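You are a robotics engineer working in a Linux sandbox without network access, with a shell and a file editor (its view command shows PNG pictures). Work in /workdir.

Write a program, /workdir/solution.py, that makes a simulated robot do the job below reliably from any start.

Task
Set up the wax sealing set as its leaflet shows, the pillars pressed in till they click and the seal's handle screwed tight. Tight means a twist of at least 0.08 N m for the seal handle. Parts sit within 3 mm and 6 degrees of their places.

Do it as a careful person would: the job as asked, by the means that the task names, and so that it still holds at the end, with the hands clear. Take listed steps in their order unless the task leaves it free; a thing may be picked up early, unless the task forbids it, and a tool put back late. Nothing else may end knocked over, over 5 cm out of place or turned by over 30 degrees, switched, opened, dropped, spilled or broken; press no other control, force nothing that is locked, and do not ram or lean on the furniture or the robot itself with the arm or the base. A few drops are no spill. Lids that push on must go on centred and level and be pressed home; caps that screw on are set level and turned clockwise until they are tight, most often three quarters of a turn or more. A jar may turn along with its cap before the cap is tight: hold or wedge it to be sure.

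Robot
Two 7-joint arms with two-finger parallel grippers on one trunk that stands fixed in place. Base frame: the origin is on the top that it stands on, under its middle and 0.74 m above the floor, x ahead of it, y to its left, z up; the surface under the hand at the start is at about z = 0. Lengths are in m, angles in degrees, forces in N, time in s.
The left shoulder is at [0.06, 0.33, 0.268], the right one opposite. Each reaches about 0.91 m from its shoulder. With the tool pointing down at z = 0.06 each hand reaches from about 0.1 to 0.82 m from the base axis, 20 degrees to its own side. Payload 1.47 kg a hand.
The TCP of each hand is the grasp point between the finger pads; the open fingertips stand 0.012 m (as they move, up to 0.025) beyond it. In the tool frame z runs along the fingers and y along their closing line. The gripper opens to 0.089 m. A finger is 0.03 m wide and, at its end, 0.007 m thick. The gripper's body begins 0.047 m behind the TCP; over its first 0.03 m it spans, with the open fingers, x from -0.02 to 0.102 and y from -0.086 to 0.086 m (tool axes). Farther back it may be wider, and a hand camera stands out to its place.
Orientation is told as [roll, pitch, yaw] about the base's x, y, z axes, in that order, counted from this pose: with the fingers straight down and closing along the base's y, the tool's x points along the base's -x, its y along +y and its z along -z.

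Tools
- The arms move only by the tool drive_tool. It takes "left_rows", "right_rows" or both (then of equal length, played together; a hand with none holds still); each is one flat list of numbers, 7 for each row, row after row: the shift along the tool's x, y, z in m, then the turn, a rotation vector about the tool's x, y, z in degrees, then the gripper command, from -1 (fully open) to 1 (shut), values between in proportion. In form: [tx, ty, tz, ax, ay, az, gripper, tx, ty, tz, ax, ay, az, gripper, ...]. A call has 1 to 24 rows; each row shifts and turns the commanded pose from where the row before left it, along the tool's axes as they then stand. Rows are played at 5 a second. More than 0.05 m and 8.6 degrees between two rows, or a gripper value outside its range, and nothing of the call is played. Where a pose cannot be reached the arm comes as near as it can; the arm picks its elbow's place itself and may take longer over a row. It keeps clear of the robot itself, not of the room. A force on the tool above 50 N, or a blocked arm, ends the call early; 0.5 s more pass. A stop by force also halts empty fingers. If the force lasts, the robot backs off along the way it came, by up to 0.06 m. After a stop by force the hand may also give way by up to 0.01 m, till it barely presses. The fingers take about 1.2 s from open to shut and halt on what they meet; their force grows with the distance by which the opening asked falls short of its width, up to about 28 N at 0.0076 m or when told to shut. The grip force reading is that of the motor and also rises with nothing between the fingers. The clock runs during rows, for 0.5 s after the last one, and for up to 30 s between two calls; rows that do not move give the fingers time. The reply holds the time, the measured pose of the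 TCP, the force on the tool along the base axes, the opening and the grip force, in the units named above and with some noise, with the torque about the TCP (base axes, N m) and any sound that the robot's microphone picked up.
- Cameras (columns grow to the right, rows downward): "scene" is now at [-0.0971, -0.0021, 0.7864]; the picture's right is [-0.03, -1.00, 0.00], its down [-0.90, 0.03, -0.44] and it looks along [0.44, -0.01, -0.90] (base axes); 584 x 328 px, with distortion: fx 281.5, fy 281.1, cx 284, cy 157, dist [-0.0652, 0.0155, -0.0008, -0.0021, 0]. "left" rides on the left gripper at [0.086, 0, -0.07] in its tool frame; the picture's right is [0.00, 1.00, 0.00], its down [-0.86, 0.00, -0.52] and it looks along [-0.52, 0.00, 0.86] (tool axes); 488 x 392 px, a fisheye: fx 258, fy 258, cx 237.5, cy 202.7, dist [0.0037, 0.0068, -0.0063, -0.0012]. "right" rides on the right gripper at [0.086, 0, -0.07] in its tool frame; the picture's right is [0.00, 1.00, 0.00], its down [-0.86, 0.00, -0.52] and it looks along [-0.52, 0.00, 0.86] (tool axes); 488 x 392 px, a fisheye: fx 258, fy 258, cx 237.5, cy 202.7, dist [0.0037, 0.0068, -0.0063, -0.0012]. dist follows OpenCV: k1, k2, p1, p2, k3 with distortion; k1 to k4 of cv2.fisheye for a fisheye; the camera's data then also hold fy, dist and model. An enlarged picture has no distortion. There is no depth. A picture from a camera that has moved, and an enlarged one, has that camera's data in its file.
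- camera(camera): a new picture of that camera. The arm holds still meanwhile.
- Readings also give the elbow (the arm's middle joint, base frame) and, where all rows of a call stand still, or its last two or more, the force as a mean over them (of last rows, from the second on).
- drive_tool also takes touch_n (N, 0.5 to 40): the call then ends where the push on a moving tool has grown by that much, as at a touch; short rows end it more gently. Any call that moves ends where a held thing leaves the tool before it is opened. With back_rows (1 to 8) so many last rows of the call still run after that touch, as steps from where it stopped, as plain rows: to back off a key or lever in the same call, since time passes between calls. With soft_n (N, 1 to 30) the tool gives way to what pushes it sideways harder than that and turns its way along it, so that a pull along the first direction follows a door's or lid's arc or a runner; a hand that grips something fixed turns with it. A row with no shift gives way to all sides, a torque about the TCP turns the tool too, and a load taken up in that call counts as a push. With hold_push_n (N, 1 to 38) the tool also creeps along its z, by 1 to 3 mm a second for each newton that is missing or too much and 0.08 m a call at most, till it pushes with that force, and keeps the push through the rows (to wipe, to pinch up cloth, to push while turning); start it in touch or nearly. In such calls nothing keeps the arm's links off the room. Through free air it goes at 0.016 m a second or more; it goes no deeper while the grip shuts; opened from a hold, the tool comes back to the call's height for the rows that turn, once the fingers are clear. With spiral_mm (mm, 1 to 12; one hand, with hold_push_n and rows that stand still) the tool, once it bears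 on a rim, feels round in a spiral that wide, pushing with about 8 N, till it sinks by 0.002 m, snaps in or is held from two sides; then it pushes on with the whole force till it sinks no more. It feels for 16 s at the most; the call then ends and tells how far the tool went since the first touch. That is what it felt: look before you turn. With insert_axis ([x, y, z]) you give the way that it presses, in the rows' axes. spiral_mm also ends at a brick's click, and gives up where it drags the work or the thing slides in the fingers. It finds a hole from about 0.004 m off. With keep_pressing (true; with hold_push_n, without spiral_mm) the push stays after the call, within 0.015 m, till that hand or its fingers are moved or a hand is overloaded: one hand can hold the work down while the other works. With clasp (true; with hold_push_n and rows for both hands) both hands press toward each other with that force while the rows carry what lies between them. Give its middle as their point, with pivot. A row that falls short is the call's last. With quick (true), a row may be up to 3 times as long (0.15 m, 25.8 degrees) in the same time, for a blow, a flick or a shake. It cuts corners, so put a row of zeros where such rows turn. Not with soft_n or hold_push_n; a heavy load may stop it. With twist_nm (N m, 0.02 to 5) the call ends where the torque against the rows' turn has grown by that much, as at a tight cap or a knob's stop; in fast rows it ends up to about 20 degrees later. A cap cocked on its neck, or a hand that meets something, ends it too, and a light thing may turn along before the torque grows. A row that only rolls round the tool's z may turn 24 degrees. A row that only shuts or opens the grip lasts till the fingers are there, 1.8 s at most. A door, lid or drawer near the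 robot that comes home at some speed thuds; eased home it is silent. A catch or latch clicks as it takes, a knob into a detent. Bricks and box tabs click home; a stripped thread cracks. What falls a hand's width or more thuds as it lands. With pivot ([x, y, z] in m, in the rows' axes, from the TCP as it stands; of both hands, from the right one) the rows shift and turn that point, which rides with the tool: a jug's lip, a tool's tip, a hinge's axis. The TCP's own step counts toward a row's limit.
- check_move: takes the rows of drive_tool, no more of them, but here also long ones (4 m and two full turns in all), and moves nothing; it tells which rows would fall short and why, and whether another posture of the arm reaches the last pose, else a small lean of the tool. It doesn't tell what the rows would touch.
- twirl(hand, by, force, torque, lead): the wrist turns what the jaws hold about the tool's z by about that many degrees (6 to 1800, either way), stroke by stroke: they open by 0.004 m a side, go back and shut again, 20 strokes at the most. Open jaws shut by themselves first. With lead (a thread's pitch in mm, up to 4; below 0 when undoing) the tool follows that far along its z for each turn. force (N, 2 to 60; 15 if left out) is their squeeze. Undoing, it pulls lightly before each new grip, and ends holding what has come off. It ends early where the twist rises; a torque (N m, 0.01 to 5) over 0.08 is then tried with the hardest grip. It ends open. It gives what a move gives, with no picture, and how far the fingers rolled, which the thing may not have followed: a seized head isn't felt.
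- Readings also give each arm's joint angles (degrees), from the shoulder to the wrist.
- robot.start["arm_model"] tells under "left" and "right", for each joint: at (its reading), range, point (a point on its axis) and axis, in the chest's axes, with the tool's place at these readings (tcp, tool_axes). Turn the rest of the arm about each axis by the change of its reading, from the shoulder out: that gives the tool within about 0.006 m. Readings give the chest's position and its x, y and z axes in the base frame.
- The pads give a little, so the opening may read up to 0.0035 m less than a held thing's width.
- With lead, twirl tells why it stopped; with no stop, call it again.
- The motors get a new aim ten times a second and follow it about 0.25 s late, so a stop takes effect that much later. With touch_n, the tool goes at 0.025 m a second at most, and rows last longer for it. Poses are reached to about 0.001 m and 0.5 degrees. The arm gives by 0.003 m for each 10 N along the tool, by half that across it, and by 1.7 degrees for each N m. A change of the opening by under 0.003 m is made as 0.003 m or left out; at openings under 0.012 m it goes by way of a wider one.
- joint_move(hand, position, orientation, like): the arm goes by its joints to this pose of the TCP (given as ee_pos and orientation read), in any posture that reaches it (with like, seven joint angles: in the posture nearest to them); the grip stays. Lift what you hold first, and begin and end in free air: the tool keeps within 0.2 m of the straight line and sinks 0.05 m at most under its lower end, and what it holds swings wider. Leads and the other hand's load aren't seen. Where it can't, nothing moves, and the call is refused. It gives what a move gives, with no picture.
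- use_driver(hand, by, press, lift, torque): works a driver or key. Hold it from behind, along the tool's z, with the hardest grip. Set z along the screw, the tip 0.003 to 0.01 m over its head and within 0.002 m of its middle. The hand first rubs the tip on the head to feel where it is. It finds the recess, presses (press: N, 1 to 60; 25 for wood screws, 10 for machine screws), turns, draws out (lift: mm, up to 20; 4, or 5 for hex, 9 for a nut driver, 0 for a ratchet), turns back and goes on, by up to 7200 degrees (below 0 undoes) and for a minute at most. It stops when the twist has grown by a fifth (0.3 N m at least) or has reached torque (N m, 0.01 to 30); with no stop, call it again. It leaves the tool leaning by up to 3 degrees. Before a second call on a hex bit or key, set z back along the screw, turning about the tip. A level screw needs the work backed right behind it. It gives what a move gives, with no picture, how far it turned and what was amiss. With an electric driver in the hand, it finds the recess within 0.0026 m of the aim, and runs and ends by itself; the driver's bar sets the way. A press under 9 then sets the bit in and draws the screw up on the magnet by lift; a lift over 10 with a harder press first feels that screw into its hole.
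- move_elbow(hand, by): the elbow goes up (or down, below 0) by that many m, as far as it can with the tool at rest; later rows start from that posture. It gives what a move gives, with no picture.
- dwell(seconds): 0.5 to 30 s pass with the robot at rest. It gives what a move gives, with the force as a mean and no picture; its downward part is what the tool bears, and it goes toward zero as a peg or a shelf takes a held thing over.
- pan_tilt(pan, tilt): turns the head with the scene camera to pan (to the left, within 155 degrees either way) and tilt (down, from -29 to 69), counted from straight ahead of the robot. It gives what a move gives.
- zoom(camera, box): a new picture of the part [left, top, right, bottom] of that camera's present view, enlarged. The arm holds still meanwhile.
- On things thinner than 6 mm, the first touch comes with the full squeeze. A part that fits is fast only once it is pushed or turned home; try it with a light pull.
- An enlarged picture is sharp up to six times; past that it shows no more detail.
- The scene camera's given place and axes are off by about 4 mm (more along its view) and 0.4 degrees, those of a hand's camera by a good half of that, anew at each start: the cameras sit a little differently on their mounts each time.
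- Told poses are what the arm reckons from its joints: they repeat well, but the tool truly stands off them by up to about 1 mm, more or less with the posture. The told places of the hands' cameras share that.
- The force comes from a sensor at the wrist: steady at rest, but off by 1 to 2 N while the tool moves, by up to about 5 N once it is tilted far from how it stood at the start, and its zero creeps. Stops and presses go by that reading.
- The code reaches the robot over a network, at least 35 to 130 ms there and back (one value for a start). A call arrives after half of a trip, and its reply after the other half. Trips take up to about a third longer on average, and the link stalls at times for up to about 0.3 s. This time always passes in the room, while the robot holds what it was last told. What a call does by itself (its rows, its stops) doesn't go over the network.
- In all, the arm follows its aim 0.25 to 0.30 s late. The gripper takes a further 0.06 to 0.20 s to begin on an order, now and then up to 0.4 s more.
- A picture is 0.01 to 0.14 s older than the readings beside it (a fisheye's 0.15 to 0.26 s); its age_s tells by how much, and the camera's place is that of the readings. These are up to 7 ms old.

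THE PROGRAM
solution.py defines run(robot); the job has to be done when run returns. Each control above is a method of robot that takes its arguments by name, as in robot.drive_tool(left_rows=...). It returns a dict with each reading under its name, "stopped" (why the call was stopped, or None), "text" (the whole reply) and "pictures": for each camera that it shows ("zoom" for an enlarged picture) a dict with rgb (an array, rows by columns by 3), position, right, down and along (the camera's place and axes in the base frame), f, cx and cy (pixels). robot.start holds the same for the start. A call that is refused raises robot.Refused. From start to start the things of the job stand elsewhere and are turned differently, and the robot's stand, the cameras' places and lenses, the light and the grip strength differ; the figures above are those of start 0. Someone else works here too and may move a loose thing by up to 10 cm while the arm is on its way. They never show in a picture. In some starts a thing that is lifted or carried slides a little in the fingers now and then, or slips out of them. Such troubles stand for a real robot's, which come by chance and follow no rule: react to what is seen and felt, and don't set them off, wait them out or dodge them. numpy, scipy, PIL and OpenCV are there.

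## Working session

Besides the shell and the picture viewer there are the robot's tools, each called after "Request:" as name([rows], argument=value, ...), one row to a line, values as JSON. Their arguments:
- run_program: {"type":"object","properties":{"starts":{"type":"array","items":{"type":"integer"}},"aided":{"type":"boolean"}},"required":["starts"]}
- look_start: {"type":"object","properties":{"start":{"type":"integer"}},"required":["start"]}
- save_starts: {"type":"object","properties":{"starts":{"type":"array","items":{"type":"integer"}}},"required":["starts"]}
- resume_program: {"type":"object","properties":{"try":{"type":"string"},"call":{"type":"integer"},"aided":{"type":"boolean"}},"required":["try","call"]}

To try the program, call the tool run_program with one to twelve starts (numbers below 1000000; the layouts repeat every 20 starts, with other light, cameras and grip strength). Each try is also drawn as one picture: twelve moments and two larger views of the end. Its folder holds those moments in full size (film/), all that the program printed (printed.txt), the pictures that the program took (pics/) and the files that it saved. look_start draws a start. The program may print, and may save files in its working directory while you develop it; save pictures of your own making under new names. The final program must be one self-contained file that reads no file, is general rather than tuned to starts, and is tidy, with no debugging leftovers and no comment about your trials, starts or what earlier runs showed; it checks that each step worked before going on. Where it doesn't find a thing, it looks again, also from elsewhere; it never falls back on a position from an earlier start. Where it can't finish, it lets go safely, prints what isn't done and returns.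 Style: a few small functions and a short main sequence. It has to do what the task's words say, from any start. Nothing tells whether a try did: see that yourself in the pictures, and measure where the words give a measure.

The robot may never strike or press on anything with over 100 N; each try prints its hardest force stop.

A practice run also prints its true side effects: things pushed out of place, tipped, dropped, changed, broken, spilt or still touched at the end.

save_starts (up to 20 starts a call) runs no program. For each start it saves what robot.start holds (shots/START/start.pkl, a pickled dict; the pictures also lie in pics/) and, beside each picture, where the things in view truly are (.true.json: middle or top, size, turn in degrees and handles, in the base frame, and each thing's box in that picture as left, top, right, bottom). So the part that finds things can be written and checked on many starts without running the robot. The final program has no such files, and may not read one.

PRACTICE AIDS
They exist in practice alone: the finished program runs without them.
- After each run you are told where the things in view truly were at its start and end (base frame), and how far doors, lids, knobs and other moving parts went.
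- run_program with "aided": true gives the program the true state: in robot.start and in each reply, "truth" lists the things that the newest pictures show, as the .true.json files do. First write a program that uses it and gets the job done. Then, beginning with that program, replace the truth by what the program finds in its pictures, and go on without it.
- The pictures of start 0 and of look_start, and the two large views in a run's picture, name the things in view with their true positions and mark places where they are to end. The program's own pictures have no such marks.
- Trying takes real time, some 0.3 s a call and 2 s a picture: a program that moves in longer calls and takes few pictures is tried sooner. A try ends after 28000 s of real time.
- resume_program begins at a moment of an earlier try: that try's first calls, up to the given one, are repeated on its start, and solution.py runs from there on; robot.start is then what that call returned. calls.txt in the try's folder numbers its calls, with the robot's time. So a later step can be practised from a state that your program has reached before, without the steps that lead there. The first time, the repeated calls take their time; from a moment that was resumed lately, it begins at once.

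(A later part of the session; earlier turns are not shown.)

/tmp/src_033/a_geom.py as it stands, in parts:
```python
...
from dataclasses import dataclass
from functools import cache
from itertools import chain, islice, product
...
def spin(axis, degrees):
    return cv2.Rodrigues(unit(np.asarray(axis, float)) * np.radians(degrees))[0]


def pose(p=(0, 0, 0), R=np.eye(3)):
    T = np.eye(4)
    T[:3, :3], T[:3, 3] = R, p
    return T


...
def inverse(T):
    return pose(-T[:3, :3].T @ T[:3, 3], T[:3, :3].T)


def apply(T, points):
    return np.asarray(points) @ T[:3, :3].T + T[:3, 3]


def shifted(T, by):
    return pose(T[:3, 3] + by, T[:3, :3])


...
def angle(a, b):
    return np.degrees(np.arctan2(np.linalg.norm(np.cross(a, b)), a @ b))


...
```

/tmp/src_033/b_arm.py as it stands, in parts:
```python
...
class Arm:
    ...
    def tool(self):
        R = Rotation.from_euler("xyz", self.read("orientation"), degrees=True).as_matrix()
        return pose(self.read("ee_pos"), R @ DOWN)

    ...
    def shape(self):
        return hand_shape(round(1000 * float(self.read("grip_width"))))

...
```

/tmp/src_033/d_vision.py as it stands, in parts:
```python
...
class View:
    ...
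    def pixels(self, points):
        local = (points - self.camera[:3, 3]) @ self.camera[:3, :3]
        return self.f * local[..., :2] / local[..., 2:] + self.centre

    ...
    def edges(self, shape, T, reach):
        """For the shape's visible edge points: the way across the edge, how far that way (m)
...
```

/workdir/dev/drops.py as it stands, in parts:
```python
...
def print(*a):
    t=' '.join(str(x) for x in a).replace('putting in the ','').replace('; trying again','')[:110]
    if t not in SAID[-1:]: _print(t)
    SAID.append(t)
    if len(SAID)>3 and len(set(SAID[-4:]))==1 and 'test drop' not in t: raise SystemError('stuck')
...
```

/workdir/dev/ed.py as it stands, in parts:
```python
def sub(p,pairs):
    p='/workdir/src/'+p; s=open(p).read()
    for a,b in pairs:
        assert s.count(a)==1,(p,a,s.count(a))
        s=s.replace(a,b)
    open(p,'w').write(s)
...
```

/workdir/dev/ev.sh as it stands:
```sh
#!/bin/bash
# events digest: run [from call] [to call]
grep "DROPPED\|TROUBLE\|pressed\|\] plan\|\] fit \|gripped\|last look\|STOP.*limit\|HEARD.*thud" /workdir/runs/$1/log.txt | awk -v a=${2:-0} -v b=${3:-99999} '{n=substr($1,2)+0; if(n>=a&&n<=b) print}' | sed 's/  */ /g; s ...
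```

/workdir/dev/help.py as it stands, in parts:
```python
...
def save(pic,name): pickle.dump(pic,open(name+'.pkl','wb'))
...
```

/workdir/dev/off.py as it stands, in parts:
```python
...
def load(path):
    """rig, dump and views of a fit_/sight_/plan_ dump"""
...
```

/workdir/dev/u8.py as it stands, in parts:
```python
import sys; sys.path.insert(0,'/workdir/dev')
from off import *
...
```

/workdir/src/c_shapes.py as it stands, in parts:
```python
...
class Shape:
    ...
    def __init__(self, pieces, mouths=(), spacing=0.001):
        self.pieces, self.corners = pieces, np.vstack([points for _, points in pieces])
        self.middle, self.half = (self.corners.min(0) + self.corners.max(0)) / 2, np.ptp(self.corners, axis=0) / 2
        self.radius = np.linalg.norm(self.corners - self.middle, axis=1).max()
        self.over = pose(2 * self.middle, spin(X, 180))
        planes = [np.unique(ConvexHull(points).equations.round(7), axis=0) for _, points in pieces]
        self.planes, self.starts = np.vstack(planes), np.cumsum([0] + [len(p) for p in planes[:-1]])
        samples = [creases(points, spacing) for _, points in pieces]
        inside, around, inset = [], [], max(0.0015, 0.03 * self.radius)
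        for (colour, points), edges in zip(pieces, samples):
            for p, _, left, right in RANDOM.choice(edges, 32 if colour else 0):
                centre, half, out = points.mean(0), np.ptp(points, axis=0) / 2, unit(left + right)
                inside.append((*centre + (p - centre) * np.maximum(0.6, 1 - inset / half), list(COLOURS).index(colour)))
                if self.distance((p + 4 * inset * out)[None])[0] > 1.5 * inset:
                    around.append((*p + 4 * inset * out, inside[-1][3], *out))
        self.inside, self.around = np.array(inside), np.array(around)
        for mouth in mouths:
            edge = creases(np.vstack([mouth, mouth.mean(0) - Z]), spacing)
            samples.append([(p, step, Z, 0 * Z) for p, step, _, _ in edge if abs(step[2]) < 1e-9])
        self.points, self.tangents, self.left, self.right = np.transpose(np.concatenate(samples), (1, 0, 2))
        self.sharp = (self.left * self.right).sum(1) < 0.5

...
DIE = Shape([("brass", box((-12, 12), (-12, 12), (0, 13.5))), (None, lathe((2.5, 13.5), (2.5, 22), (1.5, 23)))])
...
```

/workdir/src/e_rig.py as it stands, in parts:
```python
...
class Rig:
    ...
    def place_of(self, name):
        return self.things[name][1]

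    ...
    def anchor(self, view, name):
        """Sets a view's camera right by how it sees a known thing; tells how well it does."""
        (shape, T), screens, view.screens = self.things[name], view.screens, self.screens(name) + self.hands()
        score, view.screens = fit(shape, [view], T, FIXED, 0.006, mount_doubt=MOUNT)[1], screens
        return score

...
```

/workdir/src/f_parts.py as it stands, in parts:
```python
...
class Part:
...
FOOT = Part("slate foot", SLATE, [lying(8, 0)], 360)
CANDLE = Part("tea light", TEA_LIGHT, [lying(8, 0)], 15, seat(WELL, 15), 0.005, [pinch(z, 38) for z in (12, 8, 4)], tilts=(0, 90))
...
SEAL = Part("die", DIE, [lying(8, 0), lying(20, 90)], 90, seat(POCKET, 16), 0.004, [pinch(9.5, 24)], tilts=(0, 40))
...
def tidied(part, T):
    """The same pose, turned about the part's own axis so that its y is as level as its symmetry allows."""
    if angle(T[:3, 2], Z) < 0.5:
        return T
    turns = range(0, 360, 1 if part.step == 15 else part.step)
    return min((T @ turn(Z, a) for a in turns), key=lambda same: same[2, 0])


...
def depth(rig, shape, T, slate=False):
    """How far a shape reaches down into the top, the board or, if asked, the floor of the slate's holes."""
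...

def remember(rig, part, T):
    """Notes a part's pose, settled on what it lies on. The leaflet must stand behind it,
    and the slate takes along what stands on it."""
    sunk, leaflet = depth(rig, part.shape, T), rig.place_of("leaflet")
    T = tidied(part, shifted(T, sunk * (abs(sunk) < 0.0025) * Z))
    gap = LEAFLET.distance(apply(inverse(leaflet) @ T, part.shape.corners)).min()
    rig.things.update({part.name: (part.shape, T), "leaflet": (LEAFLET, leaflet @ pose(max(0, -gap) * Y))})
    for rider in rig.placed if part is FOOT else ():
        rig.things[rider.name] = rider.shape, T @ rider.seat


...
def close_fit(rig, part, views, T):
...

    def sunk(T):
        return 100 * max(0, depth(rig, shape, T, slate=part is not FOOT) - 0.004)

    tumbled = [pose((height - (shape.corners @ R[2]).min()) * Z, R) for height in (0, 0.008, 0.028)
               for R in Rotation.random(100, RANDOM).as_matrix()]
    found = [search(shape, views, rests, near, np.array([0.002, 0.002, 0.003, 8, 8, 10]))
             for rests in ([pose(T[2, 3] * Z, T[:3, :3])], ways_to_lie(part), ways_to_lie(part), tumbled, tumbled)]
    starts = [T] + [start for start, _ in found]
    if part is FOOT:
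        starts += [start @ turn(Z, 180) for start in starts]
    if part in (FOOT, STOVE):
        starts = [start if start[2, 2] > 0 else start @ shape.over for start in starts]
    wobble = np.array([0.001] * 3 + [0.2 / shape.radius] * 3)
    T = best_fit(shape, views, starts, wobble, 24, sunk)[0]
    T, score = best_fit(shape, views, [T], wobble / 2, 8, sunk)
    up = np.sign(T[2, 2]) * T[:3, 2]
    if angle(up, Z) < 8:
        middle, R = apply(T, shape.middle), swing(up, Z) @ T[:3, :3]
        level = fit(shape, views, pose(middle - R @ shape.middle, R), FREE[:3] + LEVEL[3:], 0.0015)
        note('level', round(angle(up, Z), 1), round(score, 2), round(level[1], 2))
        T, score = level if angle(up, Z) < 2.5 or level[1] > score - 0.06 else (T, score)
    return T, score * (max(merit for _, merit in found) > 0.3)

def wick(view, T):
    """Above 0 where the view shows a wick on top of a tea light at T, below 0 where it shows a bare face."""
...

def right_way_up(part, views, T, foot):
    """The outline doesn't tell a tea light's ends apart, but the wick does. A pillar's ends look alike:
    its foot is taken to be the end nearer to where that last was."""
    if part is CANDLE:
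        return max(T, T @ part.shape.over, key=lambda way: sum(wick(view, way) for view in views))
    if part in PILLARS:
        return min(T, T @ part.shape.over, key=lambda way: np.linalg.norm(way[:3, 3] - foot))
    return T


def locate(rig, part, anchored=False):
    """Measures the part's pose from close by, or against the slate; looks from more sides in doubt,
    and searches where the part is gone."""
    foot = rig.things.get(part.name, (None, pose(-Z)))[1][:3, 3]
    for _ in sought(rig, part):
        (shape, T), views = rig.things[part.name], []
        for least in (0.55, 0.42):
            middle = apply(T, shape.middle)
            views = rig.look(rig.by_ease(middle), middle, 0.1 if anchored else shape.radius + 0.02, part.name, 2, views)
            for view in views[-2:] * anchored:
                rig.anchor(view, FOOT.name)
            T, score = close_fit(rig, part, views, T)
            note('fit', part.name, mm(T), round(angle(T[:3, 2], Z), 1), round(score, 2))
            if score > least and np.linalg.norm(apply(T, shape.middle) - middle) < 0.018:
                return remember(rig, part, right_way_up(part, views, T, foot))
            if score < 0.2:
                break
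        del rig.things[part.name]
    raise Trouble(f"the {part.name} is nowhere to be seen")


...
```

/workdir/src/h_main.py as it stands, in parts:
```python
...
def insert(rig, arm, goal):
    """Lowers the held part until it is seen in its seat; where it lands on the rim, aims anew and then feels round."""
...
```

View /tmp/a.png

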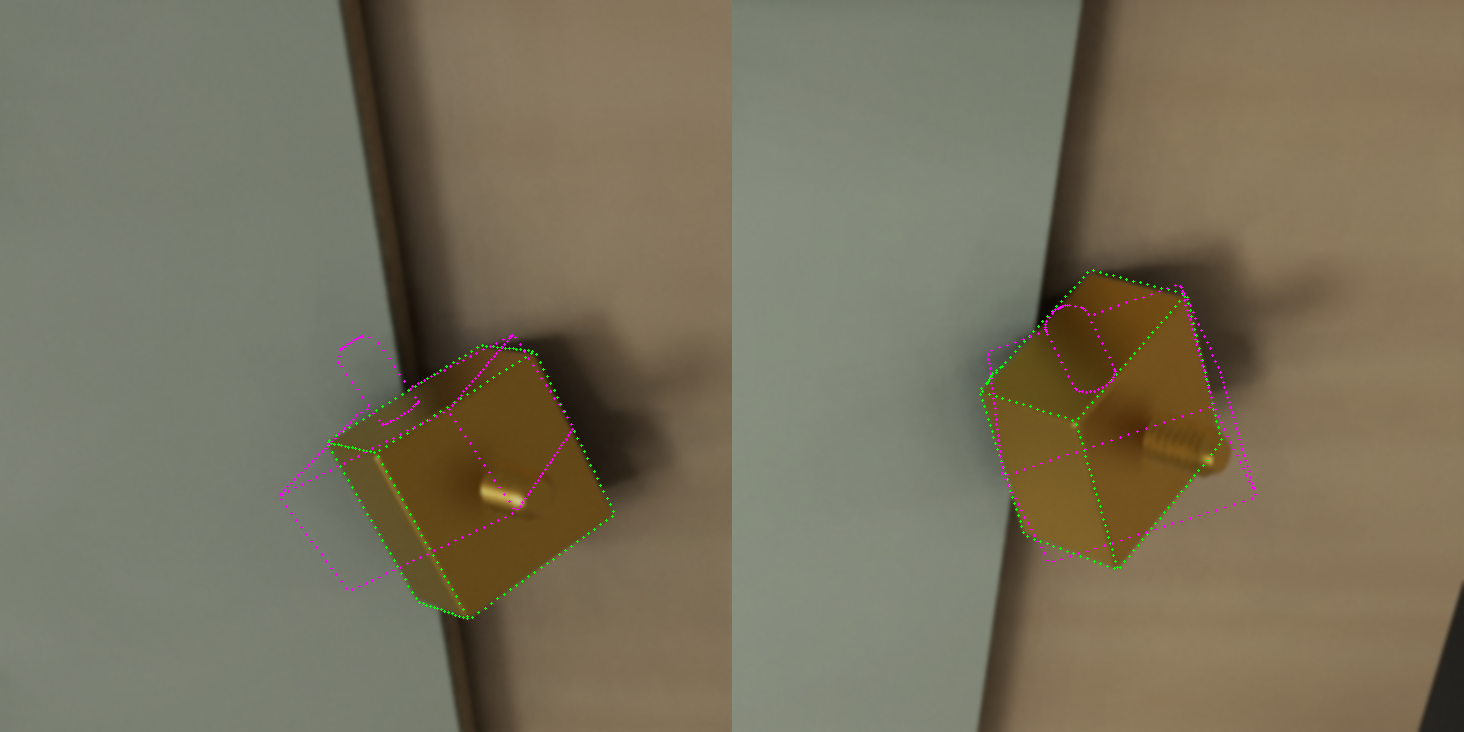

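```bash
cd /workdir; python3 - <<'E'
import sys; sys.path.insert(0,'dev')
from ed import *
sub('c_shapes.py',[("self.over = pose(2 * self.middle, spin(X, 180))","self.over = pose(2 * pieces[0][1].mean(0), spin(X, 180))")])
sub('f_parts.py',[('''def right_way_up(part, views, T, foot):
    """The outline doesn't tell a tea light's ends apart, but the wick does. A pillar's ends look alike:
    its foot is taken to be the end nearer to where that last was."""
    if part is CANDLE:
        return max(T, T @ part.shape.over, key=lambda way: sum(wick(view, way) for view in views))
''','''def stud(view, T):
    """Above 0 where the view shows a stud on top of a die at T, below 0 where it shows none."""
    points, _, offset, clear, share = view.edges(DIE, T, 0.001)
    return (share * (apply(inverse(T), points)[:, 2] > 0.0145)) @ (clear * np.exp(-(offset / 0.0005) ** 2) - 0.12)


def right_way_up(part, views, T, foot):
    """The wick tells a tea light's ends apart, and the stud a die's. A pillar's ends look alike:
    its foot is taken to be the end nearer to where that last was."""
    if part in (CANDLE, SEAL):
        mark = wick if part is CANDLE else stud
        return max(T, T @ part.shape.over, key=lambda way: sum(mark(view, way) for view in views))
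''')])
E
dev/build.sh dev/none.py
cat > dev/u9.py <<'E'
import sys; sys.path.insert(0,'/workdir/dev')
from off import *
for f in sorted(glob.glob('/workdir/runs/0[23]*/fit_*.pkl')):
    D=pickle.load(open(f,'rb'))
    if D['part']!='die': continue
    g,D,vs,part=load(f); T,sc=D['result']
    if sc<0.42: continue
    def ev(W):
        o=[]
        for v in vs:
            p,_,off,cl,sh=v.edges(DIE,W,0.001); m=sh*(apply(inverse(W),p)[:,2]>0.0145)
            o.append(f"{m.sum():.2f}:{(m@(cl*np.exp(-(off/0.0005)**2)))/max(m.sum(),1e-6):.2f}")
        return ' '.join(o)
    print(f[14:],round(angle(T[:3,2],Z)),round(sc,2),'|',ev(T),'|',ev(T@DIE.over),'FLIP'*(right_way_up(part,vs,T,None) is not T))
E
python3 dev/u9.py 2>&1 | tail -90
```

```text
033_start14/fit_438.pkl 0 0.58 | 0.08:0.28 0.08:0.61 | 0.00:0.00 0.00:0.00 
033_start14/fit_467.pkl 0 0.8 | 0.11:0.35 0.11:0.64 | 0.00:0.00 0.00:0.00 
033_start17/fit_450.pkl 0 0.61 | 0.08:0.20 0.08:0.22 | 0.00:0.00 0.00:0.00 
033_start17/fit_488.pkl 0 0.78 | 0.11:0.43 0.11:0.38 | 0.00:0.00 0.00:0.00 
037_start12/fit_273.pkl 135 0.68 | 0.00:0.00 0.02:0.55 | 0.08:0.20 0.11:0.38 FLIP
037_start12/fit_278.pkl 136 0.64 | 0.00:0.00 0.02:0.56 0.00:0.00 0.00:0.00 | 0.08:0.14 0.11:0.43 0.06:0.27 0.08:0.45 FLIP
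037_start12/fit_283.pkl 135 0.68 | 0.00:0.00 0.02:0.58 | 0.08:0.16 0.11:0.41 FLIP
037_start12/fit_292.pkl 135 0.66 | 0.00:0.00 0.04:0.11 | 0.08:0.16 0.12:0.43 FLIP
037_start12/fit_298.pkl 135 0.67 | 0.00:0.00 0.02:0.63 | 0.08:0.14 0.11:0.43 FLIP
037_start9/fit_282.pkl 0 0.65 | 0.09:0.47 0.09:0.22 | 0.00:0.00 0.00:0.00 
037_start9/fit_317.pkl 0 0.53 | 0.08:0.12 0.09:0.14 | 0.00:0.00 0.00:0.00 
037_start9/fit_323.pkl 0 0.51 | 0.08:0.14 0.09:0.20 0.07:0.55 0.08:0.25 | 0.00:0.00 0.00:0.00 0.00:0.00 0.00:0.00 
037_start9/fit_361.pkl 0 0.64 | 0.08:0.18 0.08:0.65 | 0.00:0.00 0.00:0.00 
037_start9/fit_383.pkl 0 0.55 | 0.09:0.67 0.09:0.24 | 0.00:0.00 0.00:0.00 
037_start9/fit_420.pkl 0 0.83 | 0.12:0.47 0.11:0.52 | 0.00:0.00 0.00:0.00 
```

```bash
cd /workdir; python3 - <<'E'
import sys; sys.path.insert(0,'dev')
from ed import *
sub('f_parts.py',[("def right_way_up(part, views, T, foot):","def right_way_up(rig, part, views, T, foot):"),
("key=lambda way: sum(mark(view, way) for view in views))","key=lambda way: sum(mark(view, way) for view in views) - sunk(rig, part, way))"),
("right_way_up(part, views, T, foot))","right_way_up(rig, part, views, T, foot))"),
('''    def sunk(T):
        return 100 * max(0, depth(rig, shape, T, slate=part is not FOOT) - 0.004)

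''',''),
("wobble, 24, sunk)[0]","wobble, 24, partial(sunk, rig, part))[0]"),
("wobble / 2, 8, sunk)","wobble / 2, 8, partial(sunk, rig, part))"),
('''def remember(rig, part, T):''','''def sunk(rig, part, T):
    """A penalty on poses that reach deep into what the part lies on."""
    return 100 * max(0, depth(rig, part.shape, T, slate=part is not FOOT) - 0.004)


def remember(rig, part, T):'''),
('''    sunk, leaflet = depth(rig, part.shape, T), rig.place_of("leaflet")
    T = tidied(part, shifted(T, sunk * (abs(sunk) < 0.0025) * Z))''','''    deep, leaflet = depth(rig, part.shape, T), rig.place_of("leaflet")
    T = tidied(part, shifted(T, deep * (abs(deep) < 0.0025) * Z))'''),
("** 2) - 0.12)","** 2) - 0.1)")])
sub('a_geom.py',[("import cache","import cache, partial")])
E
dev/build.sh dev/none.py; sed -i 's/right_way_up(part,/right_way_up(g,part,/' dev/u9.py; python3 dev/u9.py | grep -c FLIP; time (python3 dev/t10.py 0 2 4 6 8 10 12 14 16 18 > /tmp/o1 & python3 dev/t10.py 1 3 5 7 9 11 13 15 17 19 > /tmp/o2; wait); sort -n /tmp/o1 /tmp/o2
```

```text
5
0 sp:r4/7b5 di:l7/7b3 ha:l38/45b7>l0/0b10
1 te:l0/0b5(2s) di:r38/38b5>l0/0b3 ha:r46/53b3>l0/0b10
2 te:l6/22b5(8s)>l0/0b5 sp:r4/0b5 di:r29/7b3 ha:l7/7b10(4s)>l46/38b5>r0/0b10
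3 te:l21/7b5(4s) st:r7/7b7 sp:r4/3b10p3(7s)>r18/23b3 di:l15/15b5>l7/7b3 ha:r38/45b7(5s)>r0/0b10
4 sp:r4/3b10p3(5s)>l4/0b5 di:l8/7b3 ha:l9/22b7(3s)>r38/45b7>r0/0b10
5 st:r15/15b7 sp:r4/3b10p3(4s)>r3/7b5 ha:l38/45b7>l0/0b10
6 st:r7/7b7 sp:r5/7b10 ha:l38/45b7>r0/0b10
7 te:l22/0b5 di:r23/23b5>r0/0b3 ha:r36/38b5>r0/0b10
8 te:l17/0b5(3s) di:l3/23b5(2s)>l0/0b3 ha:r7/7b10(3s)>l38/45b7>r0/0b10
9 te:l26/38b7(13s)>l0/0b5 sp:r20/37b1.5g10p1(10s) di:l23/23b5>r0/0b3 ha:r32/53b5>r0/0b10
10 te:l15/0b5g10(2s) sp:r4/0b5 ha:l38/45b7>r0/0b10
11 di:r30/30b5>l0/0b3 ha:r38/45b7>l0/0b10
12 sp:r7/7b10 di:r37/7b3 ha:l46/38b7>r0/0b10
13 st:l38/38b3g5(4s)>l0/0b3 di:l15/15b5>r7/7b3 ha:r38/45b7g10>r0/0b10
14 sp:r4/0b5 ha:r46/38b7>r0/0b10
15 te:l30/30b7(5s)>l0/0b5 sp:r12/12b5 ha:r46/38b7>l0/0b10
16 te:l16/0b5(3s) st:l38/38b7 sp:r7/7b10g10 di:r30/30b5>l0/0b3 ha:r27/45b10>l0/0b10
17 sp:r4/0b5 ha:r38/53b3g10>r0/0b10
18 te:l21/0b5(3s) sp:r5/0b5g10 ha:r27/60b3>r0/0b10
19 sp:r3/3b7g10p3(6s)>l4/0b5 di:l7/7b3 ha:l33/53b5g10>l0/0b10
real	2m4.085s
user	3m31.694s
sys	0m0.235s
```

Request:
run_program(starts=[32,22,28,23,29,33])

```text
start 32: the program ran to its end; ended at 1041 s after 549 calls; force stops 0; side effects: none; picture: runs/038_start32/film.png
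truly, at the start (base frame, m): slate foot middle [0.252, -0.095, 0.018], turned -36.0 degrees; tea light middle [0.402, 0.226, 0.008], turned 85.0 degrees; stove plate middle [0.204, 0.16, 0.02], turned -90.0 degrees; melting spoon middle [0.304, -0.274, 0.023], turned -90.0 degrees; seal die middle [0.238, -0.396, 0.016], turned -161.0 degrees; brass pillar middle [0.304, 0.196, 0.046], turned -90.0 degrees; brass pillar middle [0.304, 0.151, 0.046], turned -90.0 degrees; brass pillar middle [0.304, 0.106, 0.046], turned -90.0 degrees; brass pillar middle [0.304, 0.061, 0.046], turned -90.0 degrees; seal handle middle [0.168, -0.253, 0.019], turned -117.0 degrees; sealing leaflet middle [0.498, -0.062, 0.133], turned -88.0 degrees; sealing project board middle [0.244, -0.074, 0.012], turned -90.0 degrees; painting cloth middle [0.261, 0.407, 0.02], its own corners [[0.243, 0.404, 0.001], [0.202, 0.326, 0.007], [0.306, 0.377, 0.001], [0.356, 0.513, 0.018]], 29% lying open
truly, at the end (base frame, m): slate foot middle [0.252, -0.095, 0.018], turned -36.0 degrees; tea light middle [0.225, -0.075, 0.031], turned 163.0 degrees; stove plate middle [0.224, -0.075, 0.08], turned 144.0 degrees; melting spoon middle [0.192, -0.051, 0.083], turned 144.0 degrees; seal die middle [0.299, -0.129, 0.036], turned -124.0 degrees; brass pillar middle [0.239, -0.109, 0.052], turned -96.0 degrees; brass pillar middle [0.21, -0.041, 0.052], turned 80.0 degrees; brass pillar middle [0.262, -0.078, 0.052], turned -91.0 degrees; brass pillar middle [0.187, -0.072, 0.052], turned -95.0 degrees; seal handle middle [0.299, -0.129, 0.071], turned -130.0 degrees; painting cloth middle [0.261, 0.407, 0.02], its own corners [[0.243, 0.404, 0.001], [0.202, 0.326, 0.007], [0.306, 0.377, 0.001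], [0.356, 0.513, 0.018]], 29% lying open; address label middle [0.237, 0.632, 0.075], turned -90.0 degrees
The set stands as its leaflet shows.

start 22: the program ran to its end; ended at 1093 s after 559 calls; force stops 0; side effects: none; picture: runs/038_start22/film.png
truly, at the start (base frame, m): slate foot middle [0.303, 0.017, 0.018], turned 141.0 degrees; tea light middle [0.162, -0.035, 0.013], turned -47.0 degrees; stove plate middle [0.254, 0.26, 0.02], turned -90.0 degrees; melting spoon middle [0.338, -0.187, 0.015], turned -46.0 degrees; seal die middle [0.312, -0.301, 0.015], turned -153.0 degrees; brass pillar middle [0.354, 0.296, 0.046], turned -90.0 degrees; brass pillar middle [0.354, 0.251, 0.046], turned -90.0 degrees; brass pillar middle [0.354, 0.206, 0.046], turned -90.0 degrees; brass pillar middle [0.354, 0.161, 0.046], turned -90.0 degrees; seal handle middle [0.219, -0.201, 0.019], turned -29.0 degrees; sealing leaflet middle [0.534, 0.008, 0.133], turned -92.0 degrees; sealing project board middle [0.294, 0.026, 0.012], turned -90.0 degrees; painting cloth middle [0.311, 0.507, 0.02], its own corners [[0.293, 0.504, 0.001], [0.252, 0.426, 0.007], [0.356, 0.477, 0.001], [0.406, 0.613, 0.018]], 29% lying open
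truly, at the end (base frame, m): slate foot middle [0.303, 0.017, 0.018], turned 141.0 degrees; tea light middle [0.329, -0.005, 0.031], turned -92.0 degrees; stove plate middle [0.33, -0.005, 0.08], turned 140.0 degrees; melting spoon middle [0.361, -0.03, 0.083], turned -39.0 degrees; seal die middle [0.258, 0.054, 0.036], turned -127.0 degrees; brass pillar middle [0.293, 0.001, 0.052], turned -83.0 degrees; brass pillar middle [0.317, 0.03, 0.052], turned -79.0 degrees; brass pillar middle [0.342, -0.04, 0.052], turned -82.0 degrees; brass pillar middle [0.366, -0.01, 0.052], turned -86.0 degrees; seal handle middle [0.258, 0.054, 0.071], turned 36.0 degrees; painting cloth middle [0.311, 0.507, 0.02], its own corners [[0.293, 0.504, 0.001], [0.252, 0.426, 0.007], [0.356, 0.477, 0.001], [0.406, 0.613, 0.018]], 29% lying open
The set stands as its leaflet shows.

start 28: the program ran to its end; ended at 1012 s after 524 calls; force stops 0; side effects: none; picture: runs/038_start28/film.png
truly, at the start (base frame, m): slate foot middle [0.324, -0.024, 0.018], turned -90.0 degrees; tea light middle [0.312, 0.298, 0.013], turned -151.0 degrees; stove plate middle [0.304, 0.21, 0.02], turned -90.0 degrees; melting spoon middle [0.404, -0.224, 0.023], turned -90.0 degrees; seal die middle [0.211, -0.11, 0.016], turned -119.0 degrees; brass pillar middle [0.404, 0.246, 0.046], turned -90.0 degrees; brass pillar middle [0.404, 0.201, 0.046], turned -90.0 degrees; brass pillar middle [0.404, 0.156, 0.046], turned -90.0 degrees; brass pillar middle [0.404, 0.111, 0.046], turned -90.0 degrees; seal handle middle [0.289, -0.412, 0.011], turned -124.0 degrees; painting cloth middle [0.361, 0.457, 0.02], its own corners [[0.343, 0.454, 0.001], [0.302, 0.376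, 0.007], [0.406, 0.427, 0.001], [0.456, 0.563, 0.018]], 29% lying open; sealing leaflet middle [0.591, -0.049, 0.133], turned -90.0 degrees; sealing project board middle [0.344, -0.024, 0.012], turned -90.0 degrees; address label middle [0.337, 0.682, 0.075], turned -90.0 degrees; label feeder middle [0.375, 0.682, 0.038], turned -90.0 degrees
truly, at the end (base frame, m): slate foot middle [0.324, -0.024, 0.018], turned -90.0 degrees; tea light middle [0.324, 0.01, 0.031], turned 123.0 degrees; stove plate middle [0.324, 0.01, 0.08], turned 90.0 degrees; melting spoon middle [0.324, 0.05, 0.083], turned 90.0 degrees; seal die middle [0.324, -0.082, 0.036], turned -90.0 degrees; brass pillar middle [0.305, -0.022, 0.052], turned -99.0 degrees; brass pillar middle [0.343, 0.042, 0.052], turned -89.0 degrees; brass pillar middle [0.305, 0.042, 0.052], turned -95.0 degrees; brass pillar middle [0.343, -0.022, 0.052], turned -94.0 degrees; seal handle middle [0.324, -0.082, 0.071], turned 124.0 degrees; painting cloth middle [0.361, 0.457, 0.02], its own corners [[0.343, 0.454, 0.001], [0.302, 0.376, 0.007], [0.406, 0.427, 0.001], [0.456, 0.563, 0.018]], 29% lying open
The set stands as its leaflet shows.

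start 23: the program ran to its end; ended at 1209 s after 622 calls; force stops 0; side effects: none; picture: runs/038_start23/film.png
truly, at the start (base frame, m): slate foot middle [0.271, -0.022, 0.018], turned -92.0 degrees; tea light middle [0.274, 0.302, 0.012], turned -178.0 degrees; stove plate middle [0.204, 0.21, 0.02], turned -90.0 degrees; melting spoon middle [0.336, -0.219, 0.015], turned 73.0 degrees; seal die middle [0.133, -0.134, 0.02], turned -143.0 degrees; brass pillar middle [0.304, 0.246, 0.046], turned -90.0 degrees; brass pillar middle [0.304, 0.201, 0.046], turned -90.0 degrees; brass pillar middle [0.304, 0.156, 0.046], turned -90.0 degrees; brass pillar middle [0.304, 0.111, 0.046], turned -90.0 degrees; seal handle middle [0.202, -0.16, 0.019], turned 124.0 degrees; sealing leaflet middle [0.503, -0.108, 0.133], turned -87.0 degrees; painting cloth middle [0.261, 0.457, 0.02], its own corners [[0.243, 0.454, 0.001], [0.202, 0.376, 0.007], [0.306, 0.427, 0.001], [0.355, 0.563, 0.018]], 29% lying open; sealing project board middle [0.244, -0.024, 0.012], turned -90.0 degrees
truly, at the end (base frame, m): slate foot middle [0.271, -0.022, 0.018], turned -92.0 degrees; tea light middle [0.272, 0.012, 0.031], turned -73.0 degrees; stove plate middle [0.273, 0.013, 0.08], turned -92.0 degrees; melting spoon middle [0.274, 0.052, 0.083], turned 89.0 degrees; seal die middle [0.269, -0.08, 0.036], turned 179.0 degrees; brass pillar middle [0.292, 0.044, 0.052], turned -86.0 degrees; brass pillar middle [0.254, 0.045, 0.052], turned -92.0 degrees; brass pillar middle [0.252, -0.019, 0.052], turned 87.0 degrees; brass pillar middle [0.29, -0.02, 0.052], turned -88.0 degrees; seal handle middle [0.269, -0.08, 0.071], turned 152.0 degrees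; painting cloth middle [0.261, 0.457, 0.02], its own corners [[0.243, 0.454, 0.001], [0.202, 0.376, 0.007], [0.306, 0.427, 0.001], [0.355, 0.563, 0.018]], 29% lying open; sealing leaflet middle [0.503, -0.108, 0.133], turned -87.0 degrees
putting in the die: the die has shifted in the fingers; trying again
The set stands as its leaflet shows.

start 29: the program ran to its end; ended at 1246 s after 634 calls; force stops 0; side effects: none; picture: runs/038_start29/film.png
truly, at the start (base frame, m): slate foot middle [0.297, -0.146, 0.018], turned 67.0 degrees; tea light middle [0.108, -0.172, 0.012], turned 127.0 degrees; stove plate middle [0.204, 0.11, 0.02], turned -90.0 degrees; melting spoon middle [0.372, -0.319, 0.009], turned -93.0 degrees; seal die middle [0.202, -0.318, 0.02], turned 99.0 degrees; brass pillar middle [0.304, 0.146, 0.046], turned -90.0 degrees; brass pillar middle [0.304, 0.101, 0.046], turned -90.0 degrees; brass pillar middle [0.304, 0.056, 0.046], turned -90.0 degrees; brass pillar middle [0.304, 0.011, 0.046], turned -90.0 degrees; seal handle middle [0.236, -0.476, 0.011], turned 141.0 degrees; sealing leaflet middle [0.519, -0.089, 0.133], turned -91.0 degrees; sealing project board middle [0.244, -0.124, 0.012], turned -90.0 degrees; painting cloth middle [0.261, 0.357, 0.02], its own corners [[0.243, 0.354, 0.001], [0.202, 0.276, 0.007], [0.306, 0.327, 0.001], [0.355, 0.463, 0.018]], 29% lying open
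truly, at the end (base frame, m): slate foot middle [0.297, -0.148, 0.018], turned 68.0 degrees; tea light middle [0.284, -0.178, 0.031], turned -170.0 degrees; stove plate middle [0.285, -0.179, 0.08], turned -112.0 degrees; melting spoon middle [0.27, -0.215, 0.083], turned -113.0 degrees; seal die middle [0.319, -0.094, 0.036], turned -21.0 degrees; brass pillar middle [0.314, -0.157, 0.052], turned -85.0 degrees; brass pillar middle [0.279, -0.142, 0.052], turned -79.0 degrees; brass pillar middle [0.29, -0.216, 0.052], turned -73.0 degrees; brass pillar middle [0.255, -0.202, 0.052], turned -85.0 degrees; seal handle middle [0.319, -0.094, 0.071], turned 15.0 degrees; painting cloth middle [0.261, 0.357, 0.02], its own corners [[0.243, 0.354, 0.001], [0.202, 0.276, 0.007], [0.306, 0.327, 0.001], [0.355, 0.463, 0.018]], 29% lying open; address label middle [0.237, 0.582, 0.075], turned -90.0 degrees; label feeder middle [0.275, 0.582, 0.038], turned -90.0 degrees; sealing leaflet middle [0.519, -0.089, 0.133], turned -91.0 degrees
The set stands as its leaflet shows.

start 33: the program ran to its end; ended at 1272 s after 661 calls; force stops 0; side effects: none; picture: runs/038_start33/film.png
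truly, at the start (base frame, m): slate foot middle [0.276, 0.06, 0.018], turned 172.0 degrees; tea light middle [0.2, -0.066, 0.016], turned -45.0 degrees; stove plate middle [0.204, 0.31, 0.02], turned -90.0 degrees; melting spoon middle [0.304, -0.124, 0.023], turned -90.0 degrees; seal die middle [0.175, -0.204, 0.02], turned 54.0 degrees; brass pillar middle [0.304, 0.346, 0.046], turned -90.0 degrees; brass pillar middle [0.304, 0.301, 0.046], turned -90.0 degrees; brass pillar middle [0.304, 0.256, 0.046], turned -90.0 degrees; brass pillar middle [0.304, 0.211, 0.046], turned -90.0 degrees; seal handle middle [0.148, 0.039, 0.019], turned -24.0 degrees; sealing leaflet middle [0.495, 0.095, 0.133], turned -93.0 degrees; painting cloth middle [0.261, 0.557, 0.02], its own corners [[0.243, 0.554, 0.001], [0.202, 0.476, 0.007], [0.306, 0.527, 0.001], [0.356, 0.663, 0.018]], 29% lying open; sealing project board middle [0.244, 0.076, 0.012], turned -90.0 degrees; address label middle [0.237, 0.782, 0.075], turned -90.0 degrees; label feeder middle [0.275, 0.782, 0.038], turned -90.0 degrees
truly, at the end (base frame, m): slate foot middle [0.276, 0.06, 0.018], turned 172.0 degrees; tea light middle [0.31, 0.055, 0.031], turned 50.0 degrees; stove plate middle [0.31, 0.055, 0.08], turned -8.0 degrees; melting spoon middle [0.349, 0.05, 0.083], turned -8.0 degrees; seal die middle [0.219, 0.068, 0.036], turned 173.0 degrees; brass pillar middle [0.276, 0.041, 0.052], turned -169.0 degrees; brass pillar middle [0.339, 0.032, 0.052], turned -84.0 degrees; brass pillar middle [0.344, 0.07, 0.052], turned -85.0 degrees; brass pillar middle [0.281, 0.079, 0.052], turned -81.0 degrees; seal handle middle [0.219, 0.068, 0.071], turned 93.0 degrees; sealing leaflet middle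 [0.495, 0.095, 0.133], turned -93.0 degrees; painting cloth middle [0.261, 0.557, 0.02], its own corners [[0.243, 0.554, 0.001], [0.202, 0.476, 0.007], [0.306, 0.527, 0.001], [0.356, 0.663, 0.018]], 29% lying open
putting in the die: the left hand was stopped: stopped in row 4 (left hand): the held thing left the tool; the commanded pose is now the measured one; trying again
putting in the die: the left hand was stopped: stopped in row 8 (left hand): the held thing left the tool; the commanded pose is now the measured one; trying again
putting in the die: the die has shifted in the fingers; trying again
The set stands as its leaflet shows.
```

```bash
cd /workdir; for r in 038_start33 038_start23; do echo == $r; a=$(grep "CHECKPOINT die" runs/$r/log.txt | head -1 | sed 's/\[\([0-9]*\)\].*/\1/'); b=$(grep "CHECKPOINT handle" runs/$r/log.txt | head -1| sed 's/\[\([0-9]*\)\].*/\1/'); dev/ev.sh $r $a $b; grep "sight" runs/$r/log.txt | awk -v a=$a -v b=$b '{n=substr($1,2)+0; if(n>=a&&n<=b) print}'; done; grep -h "plantime" runs/038*/log.txt | tr '\n' ' '; grep -h "CHECKPOINT handle" runs/038*/log.txt
```

```text
== 038_start33
[399] fit spoon [309.7 54.6 73.5] 0.0 0.83
[404] fit die [174.7 -205.3 8.2] 0.0 0.6
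[404] plan left False [-0.1 0. 30.2] [0. -15. 0.] 0.024 0.018 [319.8 -180.3 7.8]
[410] last look [0.3 0.1 0.] 0.74 1.0
[414] gripped [0.1749, -0.2052, 0.0375] w 0.0241 F [-0.8, 0.4, 0.3]
[417] TROUBLE die the left hand was stopped: stopped in row 4 (left hand): the held thing left the tool; the commanded pose is now the 
[427] fit die [210.1 -205.2 24.7] 112.6 0.23
[434] fit die [199.4 -200.7 8.9] 0.0 0.52
[450] fit die [197.6 -201.7 7.] 0.0 0.54
[454] fit die [198.4 -201.1 8.] 0.0 0.54
[454] plan left False [-0. -0.1 30.2] [11.8 -11.8 89.4] 0.024 0.018 [319.8 -180.3 7.8]
[457] last look [0.4 1.2 -0.] 0.74 1.0
[461] gripped [0.1984, -0.2003, 0.0379] w 0.0241 F [-0.3, -0.3, 0.2]
[464] TROUBLE die the left hand was stopped: stopped in row 8 (left hand): the held thing left the tool; the commanded pose is now the 
[475] fit die [255.5 -194.5 23.2] 82.3 0.41
[482] fit die [252.8 -191.6 8.7] 0.0 0.59
[482] plan right True [0. 0. 31.5] [-0. -0. -90.] 0.024 0.018 [218.6 66.9 24.]
[491] last look [0.1 -0.9 -0.] 0.75 1.0
[495] gripped [0.2521, -0.1917, 0.0404] w 0.0241 F [1.2, 0.5, -0.1]
[505] TROUBLE die the die has shifted in the fingers
[523] fit die [251.8 -192.1 9.3] 0.0 0.56
[523] plan right True [0. 0. 31.5] [-0. -0. -90.] 0.024 0.018 [218.6 66.9 24.]
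[529] last look [-0.8 -0.3 -0.] 0.74 1.0
[533] gripped [0.2516, -0.1904, 0.039] w 0.0241 F [1.0, 0.5, 0.0]
[564] fit die [217.9 66.5 24.5] 0.0 0.8
[505] sight [ -0.9   0.7 -10.9] [-1.  -0.  -0.1] 0.22
[543] sight [-0.4 -1.8 -0.7] [-1.7 -0.  -0.1] 0.48
[550] sight [0.6 1.8 1.8] [ 4.  -0.1 -0.1] 0.47
[557] sight [0.2 0.3 0.3] [-2.6 -0.  -0. ] 0.42
== 038_start23
[435] fit spoon [272.4 11.3 73.2] 0.0 0.9
[444] fit die [132.7 -134.4 7.8] 0.0 0.69
[444] plan left False [0.1 0. 30.2] [0. 15. 0.] 0.024 0.018 [153.7 4.8 7.9]
[449] last look [0.4 -0.6 -0.] 0.74 1.0
[453] gripped [0.1332, -0.135, 0.0379] w 0.024 F [0.3, 0.4, 1.4]
[465] fit die [152.9 4. 7.7] 0.0 0.6
[465] plan left True [-0. -0.5 31.8] [-5.9 -5.9 -89.9] 0.024 0.018 [269. -80.7 24.]
[468] last look [0.2 -0. -0.] 0.76 1.0
[472] gripped [0.1523, 0.0038, 0.0398] w 0.024 F [0.6, 0.7, 1.4]
[483] TROUBLE die the die has shifted in the fingers
[502] fit die [152.4 1.8 8.2] 0.0 0.69
[502] plan left True [-0.5 0. 31.8] [11.8 -0. 179.6] 0.024 0.018 [269. -80.7 24.]
[511] last look [-0.6 1. -0.] 0.71 1.0
[514] gripped [0.1518, 0.003, 0.0395] w 0.024 F [-0.1, 0.3, 1.4]
[536] fit die [269.9 -80.8 23.7] 0.0 0.86
[483] sight [-0.4 -0.7  1.3] [-2.1  0.  -0.1] 0.21
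[522] sight [ 1.5 -0.8  0.1] [-0.1 -2.  -0.2] 0.52
[529] sight [ 0.2 -0.6 -0. ] [-0.1  2.1  0. ] 0.4
[49] plantime 9 [384] plantime 6 [47] plantime 12 [451] plantime 9 [462] CHECKPOINT handle 764.2 cpu 164
[536] CHECKPOINT handle 922.1 cpu 176
[454] CHECKPOINT handle 750.9 cpu 150
[554] CHECKPOINT handle 977.6 cpu 196
[465] CHECKPOINT handle 748.2 cpu 146
[564] CHECKPOINT handle 968.3 cpu 183
```

```bash
cd /workdir; cat > dev/u10.py <<'E'
import sys; sys.path.insert(0,'/workdir/dev')
from off import *
rows=[]
for f in sys.argv[1:]:
    g,D,vs,part=load('/workdir/runs/'+f); arm=g.arms[D['side']=='right']; part,hold=arm.load; T=arm.tool@hold
    ims=[]
    for v in vs[1:]:
        g.anchor(v,FOOT.name) if v is not vs[1] else None
        c=v.pixels(apply(T,part.shape.middle)); r=v.f*(part.shape.radius+0.02)/np.linalg.norm(v.camera[:3,3]-T[:3,3]); s=200/r
        M=np.array([[s,0,200-s*c[0]],[0,s,200-s*c[1]]]); im=cv2.warpAffine(v.rgb.clip(0,255).astype('uint8'),M,(400,400))
        for W,col in((T,(0,255,0)),(arm.tool@D['result'],(255,0,255))):
            p=v.edges(part.shape,W,0.001)[0]
            for x,y in (v.pixels(p)-c)*s+200: cv2.circle(im,(int(x),int(y)),1,col,-1)
        ims.append(im)
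    rows.append(np.hstack(ims))
Image.fromarray(np.vstack(rows)).save('/tmp/a.png')
E
python3 dev/u10.py 038_start33/sight_505.pkl 038_start23/sight_483.pkl 038_start33/sight_543.pkl; grep -n "^41[4-8] \|^46[1-5] " -A1 runs/038_start33/trace.txt | cut -c1-220
```

```text
586:414 drive_tool left n=1 [0.1749, -0.2052, 0.0375] [-0.1, -14.8, -126.1] q=[71.5, 26.5, 4.3, 118.9, 21.4, 27.0, 110.6] w=0.0241 F=[-0.8, 0.4, 0.3]  []
587-      left joints allow a turn about the tool's z of: [340.0, -80.0]
588:415 drive_tool left n=5 [0.1748, -0.2059, 0.0476] [-0.1, -14.8, -126.1] q=[71.7, 25.2, 4.0, 118.8, 21.0, 28.3, 111.2] w=0.0241 F=[-0.4, 0.0, -0.6]  []
589-      left joints allow a turn about the tool's z of: [340.0, -80.0]
590:416 drive_tool left n=4 [0.1744, -0.2055, 0.0774] [-0.1, -14.8, -126.1] q=[72.1, 21.5, 3.3, 118.6, 19.6, 32.1, 113.0] w=0.0241 F=[-0.3, -0.2, -0.5]  []
591-      left joints allow a turn about the tool's z of: [340.0, -70.0]
592:417 drive_tool left n=11 [0.2348, -0.1949, 0.0782] [0.0, -13.6, -148.5] q=[62.7, 25.6, 5.3, 110.2, 16.3, 43.3, 87.2] w=0.0 F=[-0.6, -0.2, -0.1]  []
593-      left joints allow a turn about the tool's z of: [310.0, -100.0]
--
595:418 drive_tool left n=11 [0.3175, 0.0636, 0.2232] [1.7, -7.4, -162.5] q=[46.9, -17.0, -4.7, 134.9, 6.5, 64.4, 57.2] w=0.0 F=[-0.5, 0.0, 0.1]  []
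596-      left joints allow a turn about the tool's z of: [290.0, -120.0]
--
648:461 drive_tool left n=1 [0.1984, -0.2003, 0.0379] [-0.2, -15.2, 137.8] q=[55.4, 40.5, 21.3, 93.5, -6.8, 61.6, 35.1] w=0.0241 F=[-0.3, -0.3, 0.2]  []
649-      left joints allow a turn about the tool's z of: [240.0, -160.0]
650:462 drive_tool left n=5 [0.1981, -0.2002, 0.048] [-0.2, -15.2, 137.7] q=[55.2, 39.4, 21.5, 93.4, -6.5, 62.6, 35.1] w=0.0241 F=[-0.3, -0.1, -0.7]  []
651-      left joints allow a turn about the tool's z of: [240.0, -160.0]
652:463 drive_tool left n=4 [0.1983, -0.2004, 0.0781] [-0.2, -15.2, 137.8] q=[54.8, 36.8, 22.1, 92.4, -5.7, 66.2, 35.0] w=0.0241 F=[0.0, -0.2, -0.8]  []
653-      left joints allow a turn about the tool's z of: [240.0, -150.0]
654:464 drive_tool left n=14 [0.2747, -0.188, 0.078] [0.1, -12.4, -177.2] q=[51.1, 31.6, 14.6, 100.2, 4.7, 53.9, 63.8] w=0.0 F=[-0.7, 0.0, 0.2]  []
655-      left joints allow a turn about the tool's z of: [270.0, -120.0]
--
657:465 drive_tool left n=16 [0.3756, 0.21, 0.303] [0.1, -3.6, -179.2] q=[25.5, -24.9, -4.6, 127.9, -0.5, 80.2, 22.3] w=0.0 F=[-0.1, -0.1, -0.3]  []
658-      left joints allow a turn about the tool's z of: [270.0, -230.0]
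```

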